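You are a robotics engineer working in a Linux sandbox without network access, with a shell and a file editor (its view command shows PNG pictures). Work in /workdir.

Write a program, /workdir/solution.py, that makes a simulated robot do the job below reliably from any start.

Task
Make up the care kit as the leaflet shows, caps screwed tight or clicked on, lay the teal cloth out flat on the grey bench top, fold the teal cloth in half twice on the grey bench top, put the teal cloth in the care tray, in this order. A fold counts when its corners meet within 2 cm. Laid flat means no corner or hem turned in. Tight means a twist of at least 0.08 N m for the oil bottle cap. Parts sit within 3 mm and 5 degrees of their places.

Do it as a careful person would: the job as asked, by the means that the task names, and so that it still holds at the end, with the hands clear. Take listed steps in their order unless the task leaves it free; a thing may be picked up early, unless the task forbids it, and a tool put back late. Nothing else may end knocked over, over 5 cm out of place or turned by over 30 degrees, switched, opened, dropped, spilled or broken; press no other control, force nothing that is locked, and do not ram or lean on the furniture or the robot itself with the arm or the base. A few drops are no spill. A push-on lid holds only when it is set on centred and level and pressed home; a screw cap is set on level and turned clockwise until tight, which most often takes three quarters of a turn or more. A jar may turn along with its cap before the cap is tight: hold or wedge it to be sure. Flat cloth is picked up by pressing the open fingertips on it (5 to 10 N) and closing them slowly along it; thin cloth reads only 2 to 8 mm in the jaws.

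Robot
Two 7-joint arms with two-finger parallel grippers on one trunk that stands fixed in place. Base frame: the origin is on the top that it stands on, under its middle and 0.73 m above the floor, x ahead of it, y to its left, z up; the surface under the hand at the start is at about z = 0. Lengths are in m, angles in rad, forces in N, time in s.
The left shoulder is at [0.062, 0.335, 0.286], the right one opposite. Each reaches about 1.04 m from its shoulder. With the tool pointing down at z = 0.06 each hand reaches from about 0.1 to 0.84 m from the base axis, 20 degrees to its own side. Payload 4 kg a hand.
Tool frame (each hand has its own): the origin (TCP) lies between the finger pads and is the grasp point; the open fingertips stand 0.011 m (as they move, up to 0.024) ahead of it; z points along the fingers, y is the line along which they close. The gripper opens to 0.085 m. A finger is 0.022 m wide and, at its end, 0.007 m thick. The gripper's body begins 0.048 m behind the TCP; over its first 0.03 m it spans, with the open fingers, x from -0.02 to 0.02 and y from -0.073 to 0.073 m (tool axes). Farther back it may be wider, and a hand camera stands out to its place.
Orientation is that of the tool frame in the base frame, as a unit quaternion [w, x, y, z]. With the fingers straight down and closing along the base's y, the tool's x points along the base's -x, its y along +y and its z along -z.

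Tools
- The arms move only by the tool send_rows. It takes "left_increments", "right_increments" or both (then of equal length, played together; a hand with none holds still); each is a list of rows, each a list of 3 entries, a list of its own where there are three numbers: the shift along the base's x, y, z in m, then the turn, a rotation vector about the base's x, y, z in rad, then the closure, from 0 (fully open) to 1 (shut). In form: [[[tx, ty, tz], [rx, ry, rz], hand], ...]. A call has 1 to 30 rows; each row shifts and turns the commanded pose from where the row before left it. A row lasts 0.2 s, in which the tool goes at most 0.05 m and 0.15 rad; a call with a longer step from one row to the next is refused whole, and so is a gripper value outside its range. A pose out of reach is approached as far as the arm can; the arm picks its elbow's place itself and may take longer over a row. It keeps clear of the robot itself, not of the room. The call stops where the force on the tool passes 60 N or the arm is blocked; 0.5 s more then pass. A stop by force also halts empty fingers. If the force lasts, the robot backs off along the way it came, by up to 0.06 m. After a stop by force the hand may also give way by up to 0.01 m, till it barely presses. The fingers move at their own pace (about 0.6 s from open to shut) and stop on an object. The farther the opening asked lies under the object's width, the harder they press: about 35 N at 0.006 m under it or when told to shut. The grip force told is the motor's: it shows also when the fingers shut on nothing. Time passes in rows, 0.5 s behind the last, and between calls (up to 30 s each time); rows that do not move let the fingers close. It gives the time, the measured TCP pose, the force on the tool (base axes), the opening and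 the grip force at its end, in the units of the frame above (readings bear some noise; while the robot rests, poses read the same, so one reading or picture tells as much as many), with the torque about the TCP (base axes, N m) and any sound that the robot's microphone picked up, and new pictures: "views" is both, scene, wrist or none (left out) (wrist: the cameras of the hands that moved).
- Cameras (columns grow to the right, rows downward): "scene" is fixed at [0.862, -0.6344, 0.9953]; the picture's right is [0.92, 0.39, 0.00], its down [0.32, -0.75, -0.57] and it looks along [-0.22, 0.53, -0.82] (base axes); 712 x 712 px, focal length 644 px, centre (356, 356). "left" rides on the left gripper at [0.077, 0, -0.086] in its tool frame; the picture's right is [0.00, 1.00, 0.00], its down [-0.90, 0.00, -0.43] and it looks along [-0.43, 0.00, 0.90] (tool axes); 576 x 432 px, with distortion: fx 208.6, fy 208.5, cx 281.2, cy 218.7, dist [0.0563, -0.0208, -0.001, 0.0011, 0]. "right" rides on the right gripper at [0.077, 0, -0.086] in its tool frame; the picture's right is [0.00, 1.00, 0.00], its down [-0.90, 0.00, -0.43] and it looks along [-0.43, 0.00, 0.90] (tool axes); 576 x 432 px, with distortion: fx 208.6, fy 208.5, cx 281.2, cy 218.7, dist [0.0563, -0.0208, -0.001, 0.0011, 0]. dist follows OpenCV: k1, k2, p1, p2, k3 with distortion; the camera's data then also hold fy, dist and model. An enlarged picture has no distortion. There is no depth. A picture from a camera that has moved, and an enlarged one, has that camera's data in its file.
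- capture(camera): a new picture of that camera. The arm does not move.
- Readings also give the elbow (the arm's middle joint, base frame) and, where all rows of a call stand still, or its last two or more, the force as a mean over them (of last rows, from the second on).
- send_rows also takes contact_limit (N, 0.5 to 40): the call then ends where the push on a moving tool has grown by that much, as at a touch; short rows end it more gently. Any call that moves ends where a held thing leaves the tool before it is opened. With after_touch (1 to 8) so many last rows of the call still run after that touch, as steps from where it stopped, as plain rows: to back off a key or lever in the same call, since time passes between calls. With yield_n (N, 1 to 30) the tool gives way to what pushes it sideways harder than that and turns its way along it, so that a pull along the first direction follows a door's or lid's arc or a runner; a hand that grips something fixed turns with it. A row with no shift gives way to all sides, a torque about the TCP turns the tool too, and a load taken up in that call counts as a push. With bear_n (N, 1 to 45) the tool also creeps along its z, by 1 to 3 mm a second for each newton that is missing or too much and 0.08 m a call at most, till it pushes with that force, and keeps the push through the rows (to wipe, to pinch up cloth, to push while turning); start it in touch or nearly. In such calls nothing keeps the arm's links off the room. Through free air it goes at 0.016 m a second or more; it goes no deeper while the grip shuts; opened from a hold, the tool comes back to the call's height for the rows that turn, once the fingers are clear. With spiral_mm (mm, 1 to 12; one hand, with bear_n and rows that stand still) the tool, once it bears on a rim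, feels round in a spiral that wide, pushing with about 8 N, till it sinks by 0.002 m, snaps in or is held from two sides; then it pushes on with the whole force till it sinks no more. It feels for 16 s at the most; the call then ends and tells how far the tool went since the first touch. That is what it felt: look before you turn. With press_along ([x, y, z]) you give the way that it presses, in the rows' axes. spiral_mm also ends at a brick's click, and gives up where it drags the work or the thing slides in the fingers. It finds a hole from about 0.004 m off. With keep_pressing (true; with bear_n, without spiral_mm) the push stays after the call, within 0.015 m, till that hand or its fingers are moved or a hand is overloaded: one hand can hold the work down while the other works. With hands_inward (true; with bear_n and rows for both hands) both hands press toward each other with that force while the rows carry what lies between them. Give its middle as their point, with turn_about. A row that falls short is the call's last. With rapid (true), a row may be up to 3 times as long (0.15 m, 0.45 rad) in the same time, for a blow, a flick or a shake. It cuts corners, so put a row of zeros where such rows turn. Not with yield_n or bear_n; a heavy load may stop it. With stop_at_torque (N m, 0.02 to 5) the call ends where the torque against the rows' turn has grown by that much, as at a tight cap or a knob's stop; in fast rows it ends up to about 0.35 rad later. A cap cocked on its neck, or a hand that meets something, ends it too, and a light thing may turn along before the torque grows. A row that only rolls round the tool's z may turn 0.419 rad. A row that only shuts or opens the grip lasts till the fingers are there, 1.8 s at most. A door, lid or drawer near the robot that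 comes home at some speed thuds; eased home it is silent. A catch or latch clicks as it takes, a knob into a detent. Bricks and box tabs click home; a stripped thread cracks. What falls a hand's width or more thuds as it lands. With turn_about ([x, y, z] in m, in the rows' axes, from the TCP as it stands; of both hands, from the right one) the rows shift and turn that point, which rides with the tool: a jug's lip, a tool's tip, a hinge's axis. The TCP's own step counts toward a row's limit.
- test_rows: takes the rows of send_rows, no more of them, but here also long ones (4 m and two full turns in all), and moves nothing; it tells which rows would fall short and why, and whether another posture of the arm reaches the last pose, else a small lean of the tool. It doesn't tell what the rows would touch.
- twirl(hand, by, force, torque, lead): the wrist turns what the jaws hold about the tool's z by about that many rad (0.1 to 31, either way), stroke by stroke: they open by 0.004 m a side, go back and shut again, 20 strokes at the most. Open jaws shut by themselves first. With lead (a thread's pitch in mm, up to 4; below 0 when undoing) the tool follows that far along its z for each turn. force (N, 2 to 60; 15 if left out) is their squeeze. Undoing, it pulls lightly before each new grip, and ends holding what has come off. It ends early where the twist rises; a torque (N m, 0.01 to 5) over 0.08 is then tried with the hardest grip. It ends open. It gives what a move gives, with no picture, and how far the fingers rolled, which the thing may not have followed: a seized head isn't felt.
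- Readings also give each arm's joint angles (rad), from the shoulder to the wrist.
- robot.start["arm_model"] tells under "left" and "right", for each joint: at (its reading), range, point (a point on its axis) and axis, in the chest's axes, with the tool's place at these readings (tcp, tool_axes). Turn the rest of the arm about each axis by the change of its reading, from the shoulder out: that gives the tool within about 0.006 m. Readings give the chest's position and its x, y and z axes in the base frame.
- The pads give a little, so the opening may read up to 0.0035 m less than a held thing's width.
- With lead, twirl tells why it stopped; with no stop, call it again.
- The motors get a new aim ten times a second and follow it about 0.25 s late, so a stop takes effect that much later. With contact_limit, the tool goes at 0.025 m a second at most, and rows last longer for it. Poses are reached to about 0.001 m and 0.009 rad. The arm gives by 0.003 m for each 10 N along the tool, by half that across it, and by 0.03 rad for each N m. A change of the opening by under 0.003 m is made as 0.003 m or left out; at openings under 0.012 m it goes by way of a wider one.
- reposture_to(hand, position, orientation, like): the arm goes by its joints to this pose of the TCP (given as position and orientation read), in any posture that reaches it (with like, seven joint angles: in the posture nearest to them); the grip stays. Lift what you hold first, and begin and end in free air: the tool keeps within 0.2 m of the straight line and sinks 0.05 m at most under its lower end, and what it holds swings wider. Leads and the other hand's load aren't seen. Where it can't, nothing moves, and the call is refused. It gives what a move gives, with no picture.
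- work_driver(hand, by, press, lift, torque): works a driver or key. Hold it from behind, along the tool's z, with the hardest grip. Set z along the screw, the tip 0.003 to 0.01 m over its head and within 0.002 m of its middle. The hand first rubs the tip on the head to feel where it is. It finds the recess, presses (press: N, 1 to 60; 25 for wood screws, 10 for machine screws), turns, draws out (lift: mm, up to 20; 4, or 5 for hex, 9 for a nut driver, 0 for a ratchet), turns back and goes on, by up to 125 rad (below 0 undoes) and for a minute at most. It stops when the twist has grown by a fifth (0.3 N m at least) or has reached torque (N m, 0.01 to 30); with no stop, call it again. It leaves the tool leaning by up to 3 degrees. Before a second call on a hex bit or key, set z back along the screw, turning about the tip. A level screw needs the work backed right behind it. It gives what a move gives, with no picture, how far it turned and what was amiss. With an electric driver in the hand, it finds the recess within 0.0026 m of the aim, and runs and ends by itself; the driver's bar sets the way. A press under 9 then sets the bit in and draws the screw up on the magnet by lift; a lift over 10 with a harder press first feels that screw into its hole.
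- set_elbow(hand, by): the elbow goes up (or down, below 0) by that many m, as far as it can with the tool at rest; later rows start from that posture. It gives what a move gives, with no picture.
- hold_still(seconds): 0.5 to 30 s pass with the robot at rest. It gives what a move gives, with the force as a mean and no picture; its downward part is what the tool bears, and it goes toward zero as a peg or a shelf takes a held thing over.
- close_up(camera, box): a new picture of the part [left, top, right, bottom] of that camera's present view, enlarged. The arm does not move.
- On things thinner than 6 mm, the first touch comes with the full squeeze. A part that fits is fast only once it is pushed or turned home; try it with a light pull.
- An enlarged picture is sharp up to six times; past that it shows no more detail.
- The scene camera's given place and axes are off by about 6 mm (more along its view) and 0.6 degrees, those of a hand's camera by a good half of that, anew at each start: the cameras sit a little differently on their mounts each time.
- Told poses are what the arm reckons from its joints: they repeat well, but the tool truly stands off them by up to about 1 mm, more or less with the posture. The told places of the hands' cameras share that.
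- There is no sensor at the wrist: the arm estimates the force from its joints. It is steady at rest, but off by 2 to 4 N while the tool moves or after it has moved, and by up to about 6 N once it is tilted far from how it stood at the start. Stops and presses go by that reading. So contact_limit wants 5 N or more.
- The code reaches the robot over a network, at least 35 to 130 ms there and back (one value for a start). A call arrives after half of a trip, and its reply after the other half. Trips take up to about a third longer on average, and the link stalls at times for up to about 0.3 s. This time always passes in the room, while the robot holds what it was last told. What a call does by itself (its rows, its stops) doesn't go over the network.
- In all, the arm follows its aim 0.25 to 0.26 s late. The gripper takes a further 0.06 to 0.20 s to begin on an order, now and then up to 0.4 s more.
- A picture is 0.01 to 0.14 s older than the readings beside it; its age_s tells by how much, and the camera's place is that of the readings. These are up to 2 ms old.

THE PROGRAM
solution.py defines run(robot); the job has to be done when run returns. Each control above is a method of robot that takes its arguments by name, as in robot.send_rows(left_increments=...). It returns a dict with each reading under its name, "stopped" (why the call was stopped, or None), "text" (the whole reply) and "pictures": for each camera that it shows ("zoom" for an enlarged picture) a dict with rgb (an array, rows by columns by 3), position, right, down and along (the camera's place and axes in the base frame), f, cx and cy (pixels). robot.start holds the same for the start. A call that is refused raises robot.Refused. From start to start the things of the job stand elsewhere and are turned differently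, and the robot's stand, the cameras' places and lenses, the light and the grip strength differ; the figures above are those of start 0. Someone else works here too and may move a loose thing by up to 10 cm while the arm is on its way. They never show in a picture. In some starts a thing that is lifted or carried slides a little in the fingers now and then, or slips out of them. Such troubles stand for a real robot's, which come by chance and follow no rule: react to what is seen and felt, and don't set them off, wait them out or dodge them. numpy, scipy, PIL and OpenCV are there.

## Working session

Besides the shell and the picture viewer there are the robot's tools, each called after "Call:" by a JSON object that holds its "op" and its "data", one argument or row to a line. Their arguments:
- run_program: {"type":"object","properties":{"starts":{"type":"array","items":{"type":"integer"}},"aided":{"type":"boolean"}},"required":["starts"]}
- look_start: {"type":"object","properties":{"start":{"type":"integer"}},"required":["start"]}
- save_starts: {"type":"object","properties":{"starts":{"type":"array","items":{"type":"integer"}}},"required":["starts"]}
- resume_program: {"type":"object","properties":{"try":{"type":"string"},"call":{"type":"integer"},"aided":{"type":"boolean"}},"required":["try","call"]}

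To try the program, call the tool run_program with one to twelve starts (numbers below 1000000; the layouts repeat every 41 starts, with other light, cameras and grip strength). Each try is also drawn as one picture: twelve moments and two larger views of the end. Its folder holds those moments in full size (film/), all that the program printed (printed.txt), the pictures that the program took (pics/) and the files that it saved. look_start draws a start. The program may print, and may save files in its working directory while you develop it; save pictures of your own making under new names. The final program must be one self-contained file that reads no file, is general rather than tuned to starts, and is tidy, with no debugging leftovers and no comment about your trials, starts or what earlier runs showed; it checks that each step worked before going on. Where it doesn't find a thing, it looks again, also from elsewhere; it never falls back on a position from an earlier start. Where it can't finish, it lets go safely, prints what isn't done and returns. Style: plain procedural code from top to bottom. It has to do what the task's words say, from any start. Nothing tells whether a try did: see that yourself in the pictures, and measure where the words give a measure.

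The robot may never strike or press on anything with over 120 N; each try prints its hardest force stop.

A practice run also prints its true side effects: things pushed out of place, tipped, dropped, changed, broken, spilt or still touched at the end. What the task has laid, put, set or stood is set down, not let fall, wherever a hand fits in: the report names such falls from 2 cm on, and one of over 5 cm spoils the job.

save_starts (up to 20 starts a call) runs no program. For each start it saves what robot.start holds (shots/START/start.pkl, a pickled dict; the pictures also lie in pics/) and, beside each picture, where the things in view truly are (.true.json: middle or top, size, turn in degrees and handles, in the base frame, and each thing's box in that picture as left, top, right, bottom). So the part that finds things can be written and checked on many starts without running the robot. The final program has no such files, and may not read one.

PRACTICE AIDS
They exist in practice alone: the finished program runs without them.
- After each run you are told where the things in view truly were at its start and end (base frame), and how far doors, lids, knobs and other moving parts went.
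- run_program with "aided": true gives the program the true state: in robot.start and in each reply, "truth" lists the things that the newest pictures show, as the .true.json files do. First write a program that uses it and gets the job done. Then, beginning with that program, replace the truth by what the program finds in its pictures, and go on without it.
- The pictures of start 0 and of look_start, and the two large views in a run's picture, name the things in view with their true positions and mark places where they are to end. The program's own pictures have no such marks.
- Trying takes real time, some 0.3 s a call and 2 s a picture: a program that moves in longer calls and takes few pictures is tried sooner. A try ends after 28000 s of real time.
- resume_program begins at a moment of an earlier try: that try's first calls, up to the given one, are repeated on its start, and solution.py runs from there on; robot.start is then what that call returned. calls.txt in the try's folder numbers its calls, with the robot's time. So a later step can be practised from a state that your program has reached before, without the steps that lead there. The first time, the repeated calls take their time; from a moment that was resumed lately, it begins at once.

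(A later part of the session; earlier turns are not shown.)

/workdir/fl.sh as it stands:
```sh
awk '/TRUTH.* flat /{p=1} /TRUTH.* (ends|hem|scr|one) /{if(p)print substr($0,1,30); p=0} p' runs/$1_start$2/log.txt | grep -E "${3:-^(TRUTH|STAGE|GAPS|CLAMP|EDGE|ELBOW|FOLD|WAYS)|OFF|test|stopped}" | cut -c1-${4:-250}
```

```bash
cd /workdir; for s in 0 1 2 3 7 8; do echo == $s; ./fl.sh 033 $s '^(TRUTH|STAGE|GAPS|FOLDED|WAYS)|OFF|test|stopped' 150 | sed -E 's/\(\[.*//' ; done
```

```text
== 0
TRUTH 0 flat A0.98 0.98 0.007 pairs [288.0, 292.0, 292.0, 292.0, 407.0, 417.0] ((0.395 0.121 0.001) (0.392 -0.171 0.002) (0.684 -0.179 0.001) (0.683 0
TRUTH 0 slid1 A0.93 0.96 0.007 pairs [285.0, 288.0, 289.0, 289.0, 405.0, 410.0] ((0.471 0.069 0.001) (0.468 -0.22 0.001) (0.753 -0.228 -0.013) (0.76 0
TRUTH 0 slid1 A0.90 0.92 0.009 pairs [270.0, 284.0, 288.0, 289.0, 396.0, 404.0] ((0.473 0.062 0.001) (0.474 -0.227 0.001) (0.743 -0.226 -0.026) (0.757
TRUTH 0 slid1 A0.90 0.92 0.009 pairs [268.0, 284.0, 288.0, 288.0, 395.0, 402.0] ((0.474 0.059 0.001) (0.476 -0.229 0.001) (0.743 -0.229 -0.026) (0.758
TRUTH 0 slid1 A0.90 0.92 0.007 pairs [267.0, 283.0, 286.0, 288.0, 393.0, 402.0] ((0.475 0.058 0.001) (0.475 -0.23 0.001) (0.741 -0.23 -0.026) (0.758 0
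TRUTH 0 slid1 A0.90 0.93 0.007 pairs [268.0, 285.0, 286.0, 288.0, 394.0, 403.0] ((0.475 0.058 0.001) (0.475 -0.23 0.001) (0.742 -0.23 -0.026) (0.76 0.
TRUTH 0 fold1 A0.91 0.93 0.007 pairs [268.0, 285.0, 286.0, 288.0, 394.0, 403.0] ((0.475 0.058 0.001) (0.475 -0.23 0.001) (0.742 -0.23 -0.026) (0.76 0.
FOLDED 0.9102 [0.1145, 0.1305, -0.0053, -0.0009] 0.0053 [0.0009, 0.0019, 0.0024, 0.0002]
TRUTH 0 near A0.91 0.93 0.007 pairs [268.0, 285.0, 286.0, 288.0, 394.0, 403.0] ((0.475 0.058 0.001) (0.475 -0.23 0.001) (0.742 -0.23 -0.026) (0.76 0.0
  test left hand would fall short: row 3 (row 3: the arm would meet the other arm; short by 0.012 m and 0.0 rad; another posture of the arm reaches th
TRUTH 0 smoothed A0.92 0.92 0.007 pairs [268.0, 286.0, 286.0, 293.0, 395.0, 406.0] ((0.474 0.059 0.001) (0.475 -0.234 0.002) (0.742 -0.23 -0.026) (0.7
  test left hand would fall short: row 3 (row 3: the arm would meet the other arm; short by 0.012 m and 0.0 rad; another posture of the arm reaches th
TRUTH 0 scr A0.92 0.92 0.007 p
TRUTH 0 flat A0.98 0.98 0.007 pairs [287.0, 291.0, 293.0, 294.0, 410.0, 415.0] ((0.685 0.096 0.001) (0.399 0.123 0.004) (0.366 -0.169 0.001) (0.656 -0
TRUTH 0 slid1 A0.94 0.95 0.007 pairs [285.0, 291.0, 292.0, 293.0, 410.0, 411.0] ((0.757 0.061 -0.011) (0.472 0.061 0.004) (0.469 -0.232 0.001) (0.761 
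TRUTH 0 slid1 A0.95 0.96 0.008 pairs [280.0, 289.0, 292.0, 294.0, 407.0, 410.0] ((0.755 0.058 -0.006) (0.475 0.059 0.004) (0.468 -0.235 0.001) (0.76 -
TRUTH 0 slid1 A0.95 0.96 0.008 pairs [279.0, 288.0, 292.0, 293.0, 406.0, 409.0] ((0.754 0.057 -0.006) (0.475 0.058 0.004) (0.468 -0.235 0.001) (0.76 -
TRUTH 0 slid1 A0.95 0.96 0.008 pairs [279.0, 288.0, 292.0, 293.0, 406.0, 409.0] ((0.754 0.057 -0.007) (0.475 0.058 0.004) (0.468 -0.235 0.001) (0.76 -
TRUTH 0 slid1 A0.94 0.95 0.012 pairs [270.0, 287.0, 292.0, 293.0, 403.0, 405.0] ((0.746 0.056 -0.001) (0.476 0.057 0.004) (0.468 -0.236 0.001) (0.76 -
TRUTH 0 fold1 A0.95 0.95 0.012 pairs [270.0, 287.0, 292.0, 293.0, 403.0, 405.0] ((0.746 0.056 -0.001) (0.476 0.057 0.004) (0.468 -0.236 0.001) (0.76 -
FOLDED 0.9548 [0.1289, 0.1394, -0.0042, 0.0006] 0.0085 [0.0015, 0.0049, 0.005, 0.0048]
TRUTH 0 near A0.95 0.95 0.012 pairs [270.0, 287.0, 292.0, 293.0, 403.0, 405.0] ((0.746 0.056 -0.001) (0.476 0.057 0.004) (0.468 -0.236 0.001) (0.76 -0
TRUTH 0 scr A0.95 0.95 0.012 p
TRUTH 0 flat A0.99 0.99 0.007 pairs [288.0, 292.0, 293.0, 297.0, 409.0, 418.0] ((0.685 0.123 0.001) (0.397 0.121 0.003) (0.393 -0.176 0.001) (0.685 -0
TRUTH 0 slid1 A0.95 0.96 0.007 pairs [284.0, 291.0, 293.0, 295.0, 409.0, 413.0] ((0.756 0.062 -0.013) (0.472 0.06 0.003) (0.469 -0.235 0.001) (0.762 -
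TRUTH 0 slid1 A0.95 0.96 0.007 pairs [283.0, 288.0, 293.0, 295.0, 407.0, 412.0] ((0.756 0.059 -0.01) (0.473 0.059 0.003) (0.468 -0.236 0.001) (0.761 -
TRUTH 0 slid1 A0.95 0.97 0.007 pairs [282.0, 287.0, 293.0, 294.0, 407.0, 411.0] ((0.756 0.054 -0.012) (0.474 0.057 0.003) (0.466 -0.237 0.001) (0.759 
GAPS (0.0014 0.0011) 
STAGE clamped 61 ((753 37 9) (480 62 2) (479 -232 1) (754 -219 12)) (256 274 276 294 384 393)
STAGE hang 64 ((532 12 113) (481 62 3) (474 -232 1) (530 -221 114)) (127 131 233 275 294 308)
STAGE laid 65 ((472 6 19) (481 62 3) (473 -231 2) (470 -222 21)) (21 59 228 238 285 293)
TRUTH 0 fold1 A0.50 0.51 0.018 pairs [5.0, 40.0, 260.0, 264.0, 295.0, 299.0] ((0.465 0.028 0.013) (0.481 0.063 0.004) (0.473 -0.232 0.001) (0.47 -0.23
FOLDED 0.505 [-0.0022, 0.0002, 0.0048, 0.0088] 0.0157 [0.0019, 0.0173, 0.0056, 0.0003]
TRUTH 0 slid2 A0.51 0.52 0.018 pairs [5.0, 39.0, 265.0, 269.0, 298.0, 302.0] ((0.661 0.074 0.015) (0.695 0.058 0.006) (0.397 0.062 0.001) (0.393 0.065
TRUTH 0 slid2 A0.51 0.52 0.019 pairs [6.0, 43.0, 265.0, 270.0, 297.0, 302.0] ((0.729 0.076 0.017) (0.762 0.058 -0.004) (0.465 0.063 0.001) (0.46 0.066
GAPS (0.0014 0.0025) 
STAGE clamped 72 ((750 56 24) (752 38 -37) (490 69 1) (489 73 1)) (4 64 261 263 267 268)
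STAGE hang 75 ((526 63 123) (601 -72 59) (495 71 1) (495 75 1)) (4 126 126 167 187 190)
STAGE laid 76 ((466 59 36) (549 -63 31) (495 71 1) (495 75 2)) (4 47 47 148 148 151)
TRUTH 0 fold2 A0.28 0.29 0.032 pairs [4.0, 53.0, 53.0, 147.0, 150.0, 174.0] ((0.442 0.071 0.003) (0.553 -0.061 0.027) (0.495 0.071 0.001) (0.495 0.075
FOLDED 0.2756 [0.0023, 0.0028, 0.0032, 0.0231] 0.0072 [0.0037, 0.0084, 0.0064, 0.0079]
TRUTH 0 slid4 A0.28 0.29 0.031 pairs [4.0, 48.0, 48.0, 143.0, 147.0, 172.0] ((0.754 0.068 -0.002) (0.636 -0.055 0.024) (0.754 0.02 -0.006) (0.758 0.02
TRUTH 0 slid4 A0.28 0.28 0.031 pairs [5.0, 48.0, 48.0, 142.0, 146.0, 173.0] ((0.757 0.066 -0.006) (0.639 -0.056 0.025) (0.756 0.018 -0.007) (0.761 0.0
GAPS (0.0014 0.0029) 
STAGE clamped 83 ((771 38 10) (650 -57 20) (767 1 -24) (769 2 -25)) (2 50 50 138 140 154)
WAYSIN ((-1.2529 (0.65 0.65) -0.1317 0.0029 0.0692 0.0157) (-1.167 (0.55 0.65) -0.1317 0.003 0.0587 0.0168))
STAGE hang 86 ((519 336 205) (478 227 76) (548 297 156) (543 303 160)) (9 61 69 127 131 174)
STAGE laid 87 ((679 325 21) (525 242 34) (621 285 7) (622 289 8)) (4 69 72 109 111 175)
TRUTH 0 end A0.30 0.3 0.057 pairs [4.0, 80.0, 83.0, 107.0, 109.0, 182.0] ((0.679 0.34 0.028) (0.524 0.244 0.033) (0.619 0.286 0.007) (0.62 0.29 0.008)
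FOLDED 0.3038 [0.0043, 0.0045, 0.0078, 0.0612] 0.0075 [0.0039, 0.0114, 0.001, 0.0094]
TRUTH 0 one A0.31 0.3 0.057 pa
== 1
TRUTH 1 flat A0.97 0.96 0.008 pairs [287.0, 291.0, 292.0, 295.0, 411.0, 413.0] ((0.387 0.113 0.002) (0.396 -0.174 0.001) (0.687 -0.171 0.001) (0.682 0
TRUTH 1 slid1 A0.92 0.94 0.008 pairs [285.0, 287.0, 291.0, 291.0, 406.0, 410.0] ((0.467 0.044 0.003) (0.469 -0.241 0.001) (0.756 -0.247 -0.013) (0.758
TRUTH 1 slid1 A0.92 0.95 0.011 pairs [284.0, 285.0, 286.0, 291.0, 402.0, 408.0] ((0.469 0.035 0.003) (0.471 -0.249 0.001) (0.756 -0.254 -0.018) (0.754
TRUTH 1 slid1 A0.92 0.94 0.008 pairs [284.0, 286.0, 288.0, 288.0, 403.0, 407.0] ((0.469 0.034 0.002) (0.471 -0.25 0.001) (0.756 -0.254 -0.018) (0.757 
TRUTH 1 slid1 A0.92 0.94 0.012 pairs [284.0, 284.0, 286.0, 291.0, 402.0, 406.0] ((0.469 0.034 0.002) (0.471 -0.25 0.001) (0.756 -0.253 -0.019) (0.753 
TRUTH 1 fold1 A0.95 0.94 0.012 pairs [284.0, 284.0, 286.0, 291.0, 402.0, 406.0] ((0.469 0.034 0.002) (0.471 -0.25 0.001) (0.756 -0.253 -0.019) (0.753 
FOLDED 0.9475 [0.1332, 0.1336, -0.0066, 0.0025] 0.0059 [0.0042, 0.0032, 0.0005, 0.0075]
TRUTH 1 near A0.94 0.94 0.012 pairs [284.0, 284.0, 286.0, 291.0, 402.0, 406.0] ((0.469 0.034 0.002) (0.471 -0.25 0.001) (0.756 -0.253 -0.019) (0.753 0
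TRUTH 1 smoothed A0.95 0.96 0.012 pairs [286.0, 286.0, 291.0, 291.0, 405.0, 410.0] ((0.467 0.037 0.002) (0.471 -0.254 0.001) (0.756 -0.253 -0.018) (0.
TRUTH 1 scr A0.95 0.96 0.012 p
TRUTH 1 flat A1.00 0.98 0.007 pairs [292.0, 293.0, 294.0, 294.0, 412.0, 417.0] ((0.392 0.118 0.002) (0.399 -0.175 0.001) (0.691 -0.173 0.001) (0.686 0
TRUTH 1 slid1 A0.94 0.96 0.007 pairs [290.0, 290.0, 291.0, 292.0, 409.0, 414.0] ((0.468 0.046 0.002) (0.467 -0.244 0.001) (0.757 -0.25 -0.013) (0.759 
TRUTH 1 slid1 A0.92 0.95 0.012 pairs [284.0, 285.0, 289.0, 292.0, 404.0, 408.0] ((0.47 0.037 0.002) (0.471 -0.252 0.001) (0.755 -0.254 -0.021) (0.754 
TRUTH 1 slid1 A0.92 0.96 0.009 pairs [285.0, 286.0, 287.0, 291.0, 404.0, 407.0] ((0.472 0.034 0.002) (0.47 -0.253 0.001) (0.755 -0.258 -0.02) (0.757 0
TRUTH 1 slid1 A0.92 0.96 0.011 pairs [284.0, 285.0, 288.0, 291.0, 404.0, 407.0] ((0.471 0.034 0.001) (0.471 -0.254 0.001) (0.755 -0.257 -0.021) (0.755
TRUTH 1 slid1 A0.92 0.96 0.011 pairs [285.0, 285.0, 288.0, 291.0, 404.0, 407.0] ((0.471 0.034 0.001) (0.471 -0.254 0.001) (0.755 -0.257 -0.021) (0.756
TRUTH 1 fold1 A0.95 0.96 0.011 pairs [285.0, 285.0, 288.0, 291.0, 404.0, 407.0] ((0.471 0.034 0.001) (0.471 -0.254 0.001) (0.755 -0.257 -0.021) (0.756
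FOLDED 0.9507 [0.1299, 0.1367, -0.0044, 0.0011] 0.0046 [0.0009, 0.0022, 0.0056, 0.0021]
TRUTH 1 near A0.94 0.96 0.011 pairs [285.0, 285.0, 288.0, 291.0, 404.0, 407.0] ((0.471 0.034 0.001) (0.471 -0.254 0.001) (0.755 -0.257 -0.021) (0.756 
TRUTH 1 smoothed A0.96 0.96 0.01 pairs [286.0, 287.0, 289.0, 295.0, 408.0, 410.0] ((0.471 0.037 0.001) (0.471 -0.258 0.001) (0.756 -0.257 -0.02) (0.75
TRUTH 1 scr A0.96 0.96 0.01 pa
== 2
TRUTH 2 flat A0.99 0.98 0.009 pairs [291.0, 292.0, 292.0, 294.0, 410.0, 417.0] ((0.711 0.109 0.001) (0.71 -0.183 0.001) (0.419 -0.179 0.005) (0.419 0.
TRUTH 2 slid1 A0.97 0.98 0.009 pairs [290.0, 291.0, 291.0, 293.0, 410.0, 414.0] ((0.759 0.063 -0.007) (0.758 -0.228 -0.007) (0.468 -0.225 0.005) (0.46
TRUTH 2 slid1 A0.96 0.96 0.009 pairs [284.0, 289.0, 290.0, 293.0, 407.0, 410.0] ((0.754 0.06 -0.006) (0.76 -0.229 -0.012) (0.471 -0.232 0.005) (0.47 0
TRUTH 2 slid1 A0.95 0.95 0.015 pairs [272.0, 290.0, 291.0, 293.0, 400.0, 410.0] ((0.743 0.058 0.001) (0.76 -0.232 -0.01) (0.47 -0.234 0.006) (0.471 0.
TRUTH 2 slid1 A0.94 0.95 0.015 pairs [260.0, 290.0, 292.0, 294.0, 394.0, 408.0] ((0.733 0.054 0.001) (0.761 -0.234 -0.012) (0.47 -0.239 0.005) (0.473 
GAPS (0.0 0.0017) 
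STAGE clamped 32 ((738 54 3) (755 -223 21) (470 -239 5) (473 55 1)) (265 278 286 294 396 397)
TRUTH 2 missed A0.93 0.96 0.015 pairs [267.0, 287.0, 292.0, 294.0, 397.0, 409.0] ((0.74 0.052 0.001) (0.762 -0.234 -0.002) (0.47 -0.239 0.005) (0.473 
GAPS (0.0017 0.0017) 
STAGE clamped 34 ((748 45 19) (756 -227 24) (475 -238 5) (474 55 1)) (272 275 282 293 393 399)
STAGE hang 37 ((533 21 114) (531 -234 126) (464 -238 6) (481 54 1)) (129 137 255 289 293 318)
STAGE laid 38 ((477 8 28) (469 -233 33) (464 -238 6) (482 52 1)) (28 52 241 247 287 291)
TRUTH 2 fold1 A0.50 0.51 0.015 pairs [7.0, 37.0, 261.0, 268.0, 292.0, 299.0] ((0.46 0.023 0.001) (0.464 -0.245 0.003) (0.463 -0.238 0.003) (0.482 0.05
FOLDED 0.4998 [-0.0022, -0.001, 0.0021, 0.0089] 0.0147 [0.0004, 0.0163, 0.0031, 0.005]
TRUTH 2 slid2 A0.51 0.51 0.015 pairs [6.0, 37.0, 266.0, 272.0, 296.0, 302.0] ((0.665 0.081 0.001) (0.394 0.059 0.002) (0.4 0.059 0.002) (0.696 0.061 0
TRUTH 2 slid2 A0.51 0.51 0.014 pairs [6.0, 35.0, 268.0, 274.0, 294.0, 300.0] ((0.732 0.078 0.003) (0.459 0.061 0.002) (0.465 0.061 0.002) (0.759 0.058
GAPS (0.0021 0.0092) 
STAGE clamped 45 ((740 62 29) (474 63 1) (482 64 2) (758 38 10)) (8 36 259 267 277 285)
STAGE hang 48 ((532 74 118) (474 63 2) (482 64 2) (521 37 116)) (8 39 123 126 127 130)
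STAGE laid 49 ((475 70 31) (473 63 1) (482 64 1) (458 38 21)) (9 31 31 35 38 41)
TRUTH 2 fold2 A0.27 0.28 0.017 pairs [9.0, 17.0, 24.0, 29.0, 32.0, 37.0] ((0.461 0.076 0.001) (0.473 0.064 0.001) (0.482 0.065 0.001) (0.452 0.047 0.0
FOLDED 0.2713 [-0.0004, 0.0032, 0.0089, 0.0158] 0.0089 [0.0111, 0.0091, 0.0025, 0.0004]
TRUTH 2 slid4 A0.28 0.28 0.016 pairs [8.0, 19.0, 26.0, 29.0, 31.0, 35.0] ((0.761 0.062 -0.005) (0.751 0.046 -0.002) (0.752 0.038 -0.002) (0.735 0.066 
GAPS (0.0021 0.0053) 
STAGE clamped 55 ((772 38 10) (762 32 -14) (760 24 -16) (757 45 9)) (8 17 27 27 32 33)
WAYSIN ((-0.8377 (0.55 0.42) 0.0176 0.0047 0.0438 0.1323) (-0.7077 (0.42 0.42) 0.0176 0.0047 0.0319 0.1323))
STAGE hang 58 ((493 348 211) (499 344 138) (499 330 125) (490 363 202)) (18 19 67 73 84 88)
STAGE laid 59 ((657 361 23) (578 319 7) (594 315 7) (642 366 25)) (16 16 72 80 81 91)
TRUTH 2 end A0.28 0.28 0.059 pairs [16.0, 16.0, 79.0, 89.0, 93.0, 103.0] ((0.66 0.378 0.015) (0.574 0.321 0.007) (0.59 0.317 0.007) (0.645 0.373 0.018
FOLDED 0.2776 [-0.0092, 0.0016, 0.0023, 0.0538] 0.0075 [0.0079, 0.0033, 0.0094, 0.001]
TRUTH 2 one A0.28 0.28 0.059 p
== 3
TRUTH 3 flat A0.99 0.98 0.007 pairs [289.0, 291.0, 293.0, 295.0, 410.0, 416.0] ((0.685 0.092 0.001) (0.395 0.115 0.001) (0.376 -0.177 0.001) (0.664 -0
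TRUTH 3 slid1 A0.96 0.97 0.007 pairs [281.0, 291.0, 293.0, 294.0, 403.0, 416.0] ((0.75 0.06 -0.015) (0.47 0.068 0.001) (0.466 -0.226 0.001) (0.757 -0.
TRUTH 3 slid1 A0.96 0.96 0.007 pairs [277.0, 292.0, 293.0, 294.0, 403.0, 415.0] ((0.748 0.06 -0.012) (0.471 0.067 0.001) (0.466 -0.227 0.001) (0.758 -
TRUTH 3 slid1 A0.96 0.96 0.007 pairs [277.0, 291.0, 292.0, 294.0, 402.0, 415.0] ((0.748 0.059 -0.012) (0.471 0.067 0.001) (0.466 -0.227 0.001) (0.757 
TRUTH 3 slid1 A0.96 0.96 0.008 pairs [276.0, 291.0, 291.0, 293.0, 402.0, 412.0] ((0.748 0.058 -0.008) (0.472 0.066 0.001) (0.465 -0.227 0.001) (0.756 
TRUTH 3 slid1 A0.96 0.96 0.008 pairs [276.0, 292.0, 292.0, 294.0, 404.0, 412.0] ((0.748 0.06 -0.006) (0.472 0.066 0.001) (0.465 -0.228 0.001) (0.757 -
TRUTH 3 fold1 A0.98 0.96 0.008 pairs [276.0, 292.0, 292.0, 294.0, 404.0, 412.0] ((0.748 0.06 -0.006) (0.472 0.066 0.001) (0.465 -0.228 0.001) (0.757 -
FOLDED 0.9761 [0.1361, 0.1446, -0.0006, 0.0004] 0.0087 [0.0002, 0.0044, 0.0028, 0.0098]
TRUTH 3 near A0.98 0.96 0.008 pairs [276.0, 292.0, 292.0, 294.0, 404.0, 412.0] ((0.748 0.06 -0.006) (0.472 0.066 0.001) (0.465 -0.228 0.001) (0.757 -0
TRUTH 3 scr A0.98 0.96 0.008 p
== 7
== 8
TRUTH 8 flat A0.97 0.96 0.008 pairs [283.0, 291.0, 291.0, 291.0, 403.0, 414.0] ((0.688 -0.283 0.005) (0.397 -0.287 0.001) (0.389 0.004 0.004) (0.672 0
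TRUTH 8 slid1 A0.92 0.95 0.008 pairs [284.0, 291.0, 291.0, 291.0, 403.0, 415.0] ((0.761 -0.269 -0.003) (0.47 -0.266 0.001) (0.468 0.025 0.004) (0.759 
TRUTH 8 slid1 A0.92 0.95 0.009 pairs [277.0, 289.0, 291.0, 291.0, 397.0, 414.0] ((0.761 -0.268 -0.003) (0.47 -0.266 0.001) (0.468 0.025 0.004) (0.745 
TRUTH 8 slid1 A0.90 0.94 0.01 pairs [270.0, 289.0, 289.0, 290.0, 390.0, 414.0] ((0.76 -0.271 -0.003) (0.47 -0.266 0.001) (0.469 0.023 0.004) (0.739 0.
TRUTH 8 slid1 A0.89 0.92 0.011 pairs [260.0, 289.0, 289.0, 289.0, 382.0, 414.0] ((0.759 -0.272 -0.002) (0.47 -0.266 0.001) (0.469 0.023 0.004) (0.729 
TRUTH 8 slid1 A0.89 0.92 0.011 pairs [257.0, 289.0, 289.0, 290.0, 382.0, 413.0] ((0.76 -0.27 -0.003) (0.47 -0.266 0.001) (0.469 0.023 0.004) (0.726 0.
TRUTH 8 fold1 A0.92 0.92 0.011 pairs [257.0, 289.0, 289.0, 290.0, 382.0, 413.0] ((0.76 -0.27 -0.003) (0.47 -0.266 0.001) (0.469 0.023 0.004) (0.726 0.
FOLDED 0.92 [0.1227, 0.1338, -0.0039, -0.0027] 0.0143 [0.0073, 0.0031, 0.0051, 0.0039]
TRUTH 8 near A0.92 0.92 0.011 pairs [257.0, 289.0, 289.0, 290.0, 382.0, 413.0] ((0.76 -0.27 -0.003) (0.47 -0.266 0.001) (0.469 0.023 0.004) (0.726 0.0
TRUTH 8 smoothed A0.95 0.96 0.01 pairs [267.0, 290.0, 292.0, 293.0, 393.0, 414.0] ((0.759 -0.272 -0.002) (0.466 -0.269 0.001) (0.468 0.023 0.004) (0.7
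TRUTH 8 scr A0.95 0.96 0.01 pa
```

```bash
cd /workdir && cat src/d_fold.py
```

```text
# ---------------------------------------------------------------- folding and stowing the cloth

T = dict(over=0.019, x=0.016, inset=0.02, slant=0.65, lean=0.12, mid=1.05, end=0.65, roll0=0.4, roll1=2.74, r=1.0, deep=0.025, land=0.011)
SIDES = np.array([[1], [-1]])
ROLLS = vec(0, np.pi)


def corners_from(P, ahead, length=0.0):
    """The outline's near corners and its far ones, each left and right. The far ones may droop, so lie at least length away."""
    K = four_sides(P)[0]
    K = np.roll(K, 2 - np.argmax((K + np.roll(K, 1, 0)) @ ahead), 0)
    outs = [unit(unit(K[k] - K[k - 1]) + unit(K[k] - K[k - 3])) for k in range(4)]
    C = np.array([P[np.argmax(P @ out)] + 0.002 * out for out in outs])
    return C[[3, 0]], np.array([a + max(length, norm(b - a)) * unit(b - a) for a, b in zip(C[[3, 0]], C[[2, 1]])])


def slide(far, goal, marks, gap):
    """Presses on the cloth and draws it till the side with these corners runs along y, with its middle at goal.

    marks: for each hand, how far behind that side and how far to the left it presses.
    """
    ahead = unit(np.cross(far[0] - far[1], EZ))
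    turn, depth = -bearing(ahead), np.mean([back for back, _ in marks.values()])
    first, last = far.mean(0) - depth * ahead, goal - depth * EX
    arms = {h: rot(-EZ * turn) @ vec(depth - back, left, 0) for h, (back, left) in marks.items()}
    yaws = {h: easy_yaw(h, first + arm, np.cross(EZ, ahead), turn, last + rot(EZ * turn) @ arm, 0.1 * EX + 2 * arm)
            for h, arm in arms.items()}

    def poses(t):
        outs = {h: rot(EZ * t * turn) @ arm for h, arm in arms.items()}
        return {h: tips_at(h, first + t * (last - first) + out + 0.003 * EZ, yaws[h] + t * turn, gap,
                           making_way(h, unit(out), yaws[h] + t * turn, 0.17 * (h == "right"))) for h, out in outs.items()}
    trace("SLIDE", np.degrees(turn), first, last, [(fits(poses(t)), len(marks) > 1 and arms_apart(poses(t)), lean_of(poses(t))) for t in (0, 0.5, 1)], np.degrees(list(yaws.values())))
    if not fits(poses(0)) or "left" not in marks and not done(go("left", vec(0.45, 0.4, 0.33))):
        return False
    if done(move(*way_onto(poses(0)))):
        move({"rows": 3}, *[{**poses(t), "speed": 0.075} for t in (0.25, 0.5, 0.75, 1)], {"rows": 1}, bear_n=5)
    lift_off(marks)
    return True


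def from_the_side(h, p, slant, roll, gap=0.0, way=EX):
    """The pose of a hand that comes in from its side at a slant, rolled about its axis, with its lower fingertip at p."""
    out = SIDE_OF[h] * np.cross(EZ, way)
    z, up = -out * np.sin(slant) - EZ * np.cos(slant), EZ * np.sin(slant) - out * np.cos(slant)
    x = way * np.cos(roll) + up * np.sin(roll)
    R = rot(-EY * np.interp(p[0], (0.65, 0.72), (0, T["lean"]))) @ np.column_stack([x, np.cross(z, x), z])
    if p[0] < EDGE - 0.04:
        R = leaned(h, p - 0.015 * z, R, None, 0.685)
    return p + np.sign(R[2, 1]) * R[:, 1] * gap / 2 - reach_of_tips(gap) * R[:, 2], R, gap


def both(points, slant, rolls, gap=0.0, speed=0.12, way=EX):
    """A leg that brings the lower fingertips of the left and the right hand to these points."""
    each = zip(HANDS, points, slant * np.ones(2), rolls * np.ones(2))
    return {"speed": speed, "direct": True, **{h: from_the_side(h, p, s, roll, gap, way) for h, p, s, roll in each}}


def points_of(h, legs):
    return np.array([leg[h][0] + hand_points(leg[h][2]) @ leg[h][1].T for leg in legs])


def folding(first, last):
    """Legs that take the fingertips over in an arc, and legs that then let go and draw the fingers out."""
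    arc = ((0.09, 0.04, 0.7), (0.25, 0.093, 1.1), (0.43, 0.124, 1.45), (0.61, 0.124, 1.75), (0.79, 0.097, 2.1),
           (0.92, 0.055, 2.4), (0.985, 0.018, T["roll1"] - 0.08), (1, 0, T["roll1"]))
    over = [both(first + t * (last - first) + height * (T["r"] * EZ - 0.03 * EY * SIDES),
                 np.interp(t, (0, 0.25, 0.7, 1), (T["slant"], T["mid"], T["mid"], T["end"])), ROLLS + roll) for t, height, roll in arc]
    out = [both(last + aside * EY * SIDES + z * EZ, T["end"], ROLLS + T["roll1"], 0.02, speed)
           for aside, z, speed in (*[(0, 0, 0.12)] * 3, (0.035, 0.003, 0.06), (0.035, 0.09, 0.2))]
    return over, out


def left_limit():
    """How far to the left the cloth may lie, for the left hand to have room beside the tray as it folds."""
    def clearance(y):
        over, out = folding(*(vec(x, y - T["inset"], 0.01) * np.ones((2, 1)) for x in (EDGE + T["x"], EDGE + T["x"] - CLOTH)))
        return min(0.006, room(np.vstack(points_of("left", over + out)), ["bench"]))
    return max(min(0.06, free_middle()[1] + 0.16) - np.arange(0, 0.09, 0.01), key=clearance)


def over_the_edge(P, ahead, layers, length):
    """Slides the cloth till the side that faces ahead just overhangs the bench's front edge.

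    Gives its near corners then and its far ones, or None if it won't go there.
    """
    for _ in range(5):
        near, far = corners_from(P, ahead, length - 0.005)
        goal = vec(EDGE + T["over"] + 0.001 * (layers - 1), left_limit() - norm(far[0] - far[1]) / 2, 0)
        trace("EDGE", goal, near, far, corners_from(P, ahead)[1])
        if ahead[0] > 0.9 and abs(far[:, 0] - goal[0]).max() < 0.0055 and abs(far[:, 1].mean() - goal[1]) < 0.012:
            return near, far
        if layers == 1:
            slid = slide(far, goal + 0.002 * EX, dict(left=(0.065, 0.122), right=(0.065, -0.122)), 0.0)
        elif layers == 2 and abs(bearing((far - near).sum(0))) > 0.25:
            goal[0] = free_middle()[0] + CLOTH / 2
            slid = slide(far, goal, dict(left=(0.055, 0), right=(0.238, 0)), OPEN)
        else:
            slid = slide(far, goal + 0.002 * EX, dict(right=(0.07, 0)), OPEN)
        if not slid:
            break
        P, ahead = look_at_cloth(goal - EX * min(length / 2, 0.12)), EX
        show(P, [], "slid%d" % layers)
    return None


def take_corners(far, rolls):
    """Takes the overhanging corners by their faces: a finger slips in under each and lifts it as the hand shuts.

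    Gives the places of these fingertips, or None with both hands empty and clear.
    """
    points = np.array([vec(EDGE + T["x"], y, 0.003) for y in far[:, 1] - T["inset"] * SIDES[:, 0]])

    def leg(aside, z, gap=OPEN, speed=0.06, back=0.0):
        return both(points + aside * EY * SIDES + z * EZ - back * EX, T["slant"], rolls + T["roll0"], gap, speed)
    above, near = leg(0.09, 0.17, OPEN, 0.24, 0.05), leg(0.05, 0.04, OPEN, 0.2)
    trace("CLAMP", points, [arm_span(h, *leg(0, -T["deep"])[h][:2]) for h in HANDS])
    taken = done(move(above, near))
    if taken:
        note(S["robot"].set_elbow(hand="left", by=0.1))
        taken = done(move(leg(0.048, -T["deep"], OPEN, 0.09), {}))
        trace("ELBOW", S["left"]["elbow"], S["left"]["force"], S["right"]["force"])
    shutting = [leg(0, -T["deep"], OPEN, 0.07), leg(0, 0), *[leg(0, 0, gap) for gap in (0.071, 0.057, 0.043, 0.029, 0.015, 0)]]
    for h in HANDS[::-1]:
        taken = taken and done(move(*[{h: step[h], "speed": step["speed"]} for step in shutting], {"rows": 3})) and holds(h)
    trace("GAPS", [S[h]["gap"] for h in HANDS], [S[h]["force"] for h in HANDS])
    trace("stage", "clamped", points.mean(0), np.ptp(points[:, 1]) / 2 + 0.06)
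    if taken:
        for h in HANDS: snap(h, tips(h), 0.07)
        return points
    move({**{h: (None, None, 0.04) for h in HANDS}, "rows": 3}, leg(0.048, -0.005, 0.04), leg(0.05, 0.04, 0.04, 0.1), above)
    return None


def at_the_corners(P, ahead, layers, rolls):
    """Brings the side that faces ahead over the edge and takes its corners; gives the near ones, these and the fingertips."""
    length = np.linalg.norm(np.subtract(*corners_from(P, ahead)), axis=1).mean()
    for _ in range(3):
        corners = over_the_edge(P, ahead, layers, length)
        if corners is None:
            break
        points = take_corners(corners[1], rolls)
        if points is not None:
            return *corners, points
        P, ahead = look_at_cloth(corners[1].mean(0) - 0.1 * EX), EX
        show(P, [], "missed")
    return None


def carry(legs):
    """Plays legs with the cloth in both hands, and tells whether they still have it."""
    return done(move(*legs)) and all(map(holds, HANDS))


def fold(P, ahead, layers):
    """Folds the side that faces ahead over onto the opposite one, and gives the outline then."""
    taken = at_the_corners(P, ahead, layers, ROLLS)
    if taken:
        near, far, first = taken
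        last = near + (far - first) * (1, -1, 0) + (T["land"] + 0.002 * layers) * EZ
        over, out = folding(first, last)
        trace("FOLD", first, last, [room(np.vstack(points_of(h, over + out)), ["bench"]) for h in HANDS])
        if carry(over[:5]):
            trace("stage", "hang", (first + last).mean(0) / 2 + 0.05 * EZ, 0.2)
            if carry(over[5:]):
                trace("stage", "laid", last.mean(0) + 0.05 * EX, 0.2)
                trace("ELBOW", S["left"]["elbow"], S["right"]["elbow"])
                for h in HANDS: snap(h, tips(h), 0.07)
        move(*out)
        S["trailing"] = -EX
    return look_at_cloth()


def ways_in(reach, half):
    """Legs that lay the folded cloth, which hangs so far from the hands, into the tray's compartment; the easiest first."""
    (c, R), ways = S["tray"], []
    path = ((reach - 0.05, reach + 0.05, 1.45, 0.0), (reach + 0.006, reach + 0.035, 1.45, 0.0), (reach - 0.015, reach - 0.02, 1.2, 0.0),
            (0.045, 0.04, 0.8, 0.0), (0.012, 0.012, 0.45, 0.0), (0, 0, 0.3, 0.0), (0, 0, 0.3, 0.016))
    for way, *slants in itertools.product((R[:, 0], R[:, 1], -R[:, 0], -R[:, 1]), *[(0.65, 0.55, 0.42, 0.3)] * 2):
        if way[0] > 0.3:
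            ends = c + R @ vec(0, -0.039, 0.02) + (reach - CLOTH / 4) * way + half * SIDES * np.cross(EZ, way)
            legs = [both(ends - back * way + z * EZ, np.maximum(slants, 0.55 * roll), roll, gap, 0.14, way) for back, z, roll, gap in path]
            hands = [points_of(h, legs[1:]) for h in HANDS]
            apart = np.linalg.norm(hands[0][2:, :, None] - hands[1][2:, None], axis=3).min()
            spans = [arm_span(h, *legs[-1][h][:2]) for h in HANDS]
            skew = sum(abs(legs[-1][h][1][:, 2] @ way) for h in HANDS)
            cost = skew - sum(slants) + 500 * max(0, 0.003 - room(np.vstack(hands).reshape(-1, 3))) + 200 * max(0, 0.012 - apart)
            ways.append((cost + 50 * max(0, max(spans) - 0.69), legs, slants, bearing(way), room(np.vstack(hands).reshape(-1, 3)), apart, skew))
    ways = sorted(ways, key=lambda way: way[0])
    trace("WAYSIN", [w[:1] + w[2:] for w in ways[:2]])
    return [way[1] for way in ways]


def drawn_back(leg, by, speed):
    return {"speed": speed, **{h: (leg[h][0] - by * leg[h][1][:, 2],) for h in HANDS}}


def stow(P):
    """Lifts the folded cloth by two corners, one of them with all its loose ends, and lays it into the tray."""
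    taken = at_the_corners(P, EY, 4, 0)
    if not taken:
        return False
    near, _, first = taken
    lift = [both(first - back * EX + z * EZ, slant, roll)
            for back, z, slant, roll in ((0.02, 0.035, 0.7, 0.8), (0.08, 0.11, 0.8, 1.3), (0.11, 0.18, 0.8, 1.45))]
    options = ways_in((first - near)[:, 0].mean(), norm(first[0] - first[1]) / 2 - 0.002)
    legs = next((legs for legs in options[:6] if reachable(*lift[1:], *legs[1:6:2])), options[0])
    if not carry(lift):
        move(*lift[::-1], both(first - 0.05 * EX + 0.01 * EZ, T["slant"], T["roll0"]), {h: (None, None, 0.03) for h in HANDS})
        lift_off(HANDS)
        return False
    laid = carry(legs[:2] + [{"rows": 3}])
    trace("stage", "hang", S["tray"][0] + 0.07 * EZ, 0.18)
    laid = carry(legs[2:6]) and laid
    trace("stage", "laid", S["tray"][0], 0.16)
    for h in HANDS: snap(h, tips(h), 0.07)
    move(legs[6], {"rows": 2}, drawn_back(legs[6], 0.04, 0.06), drawn_back(legs[6], 0.12, 0.2))
    return laid
```

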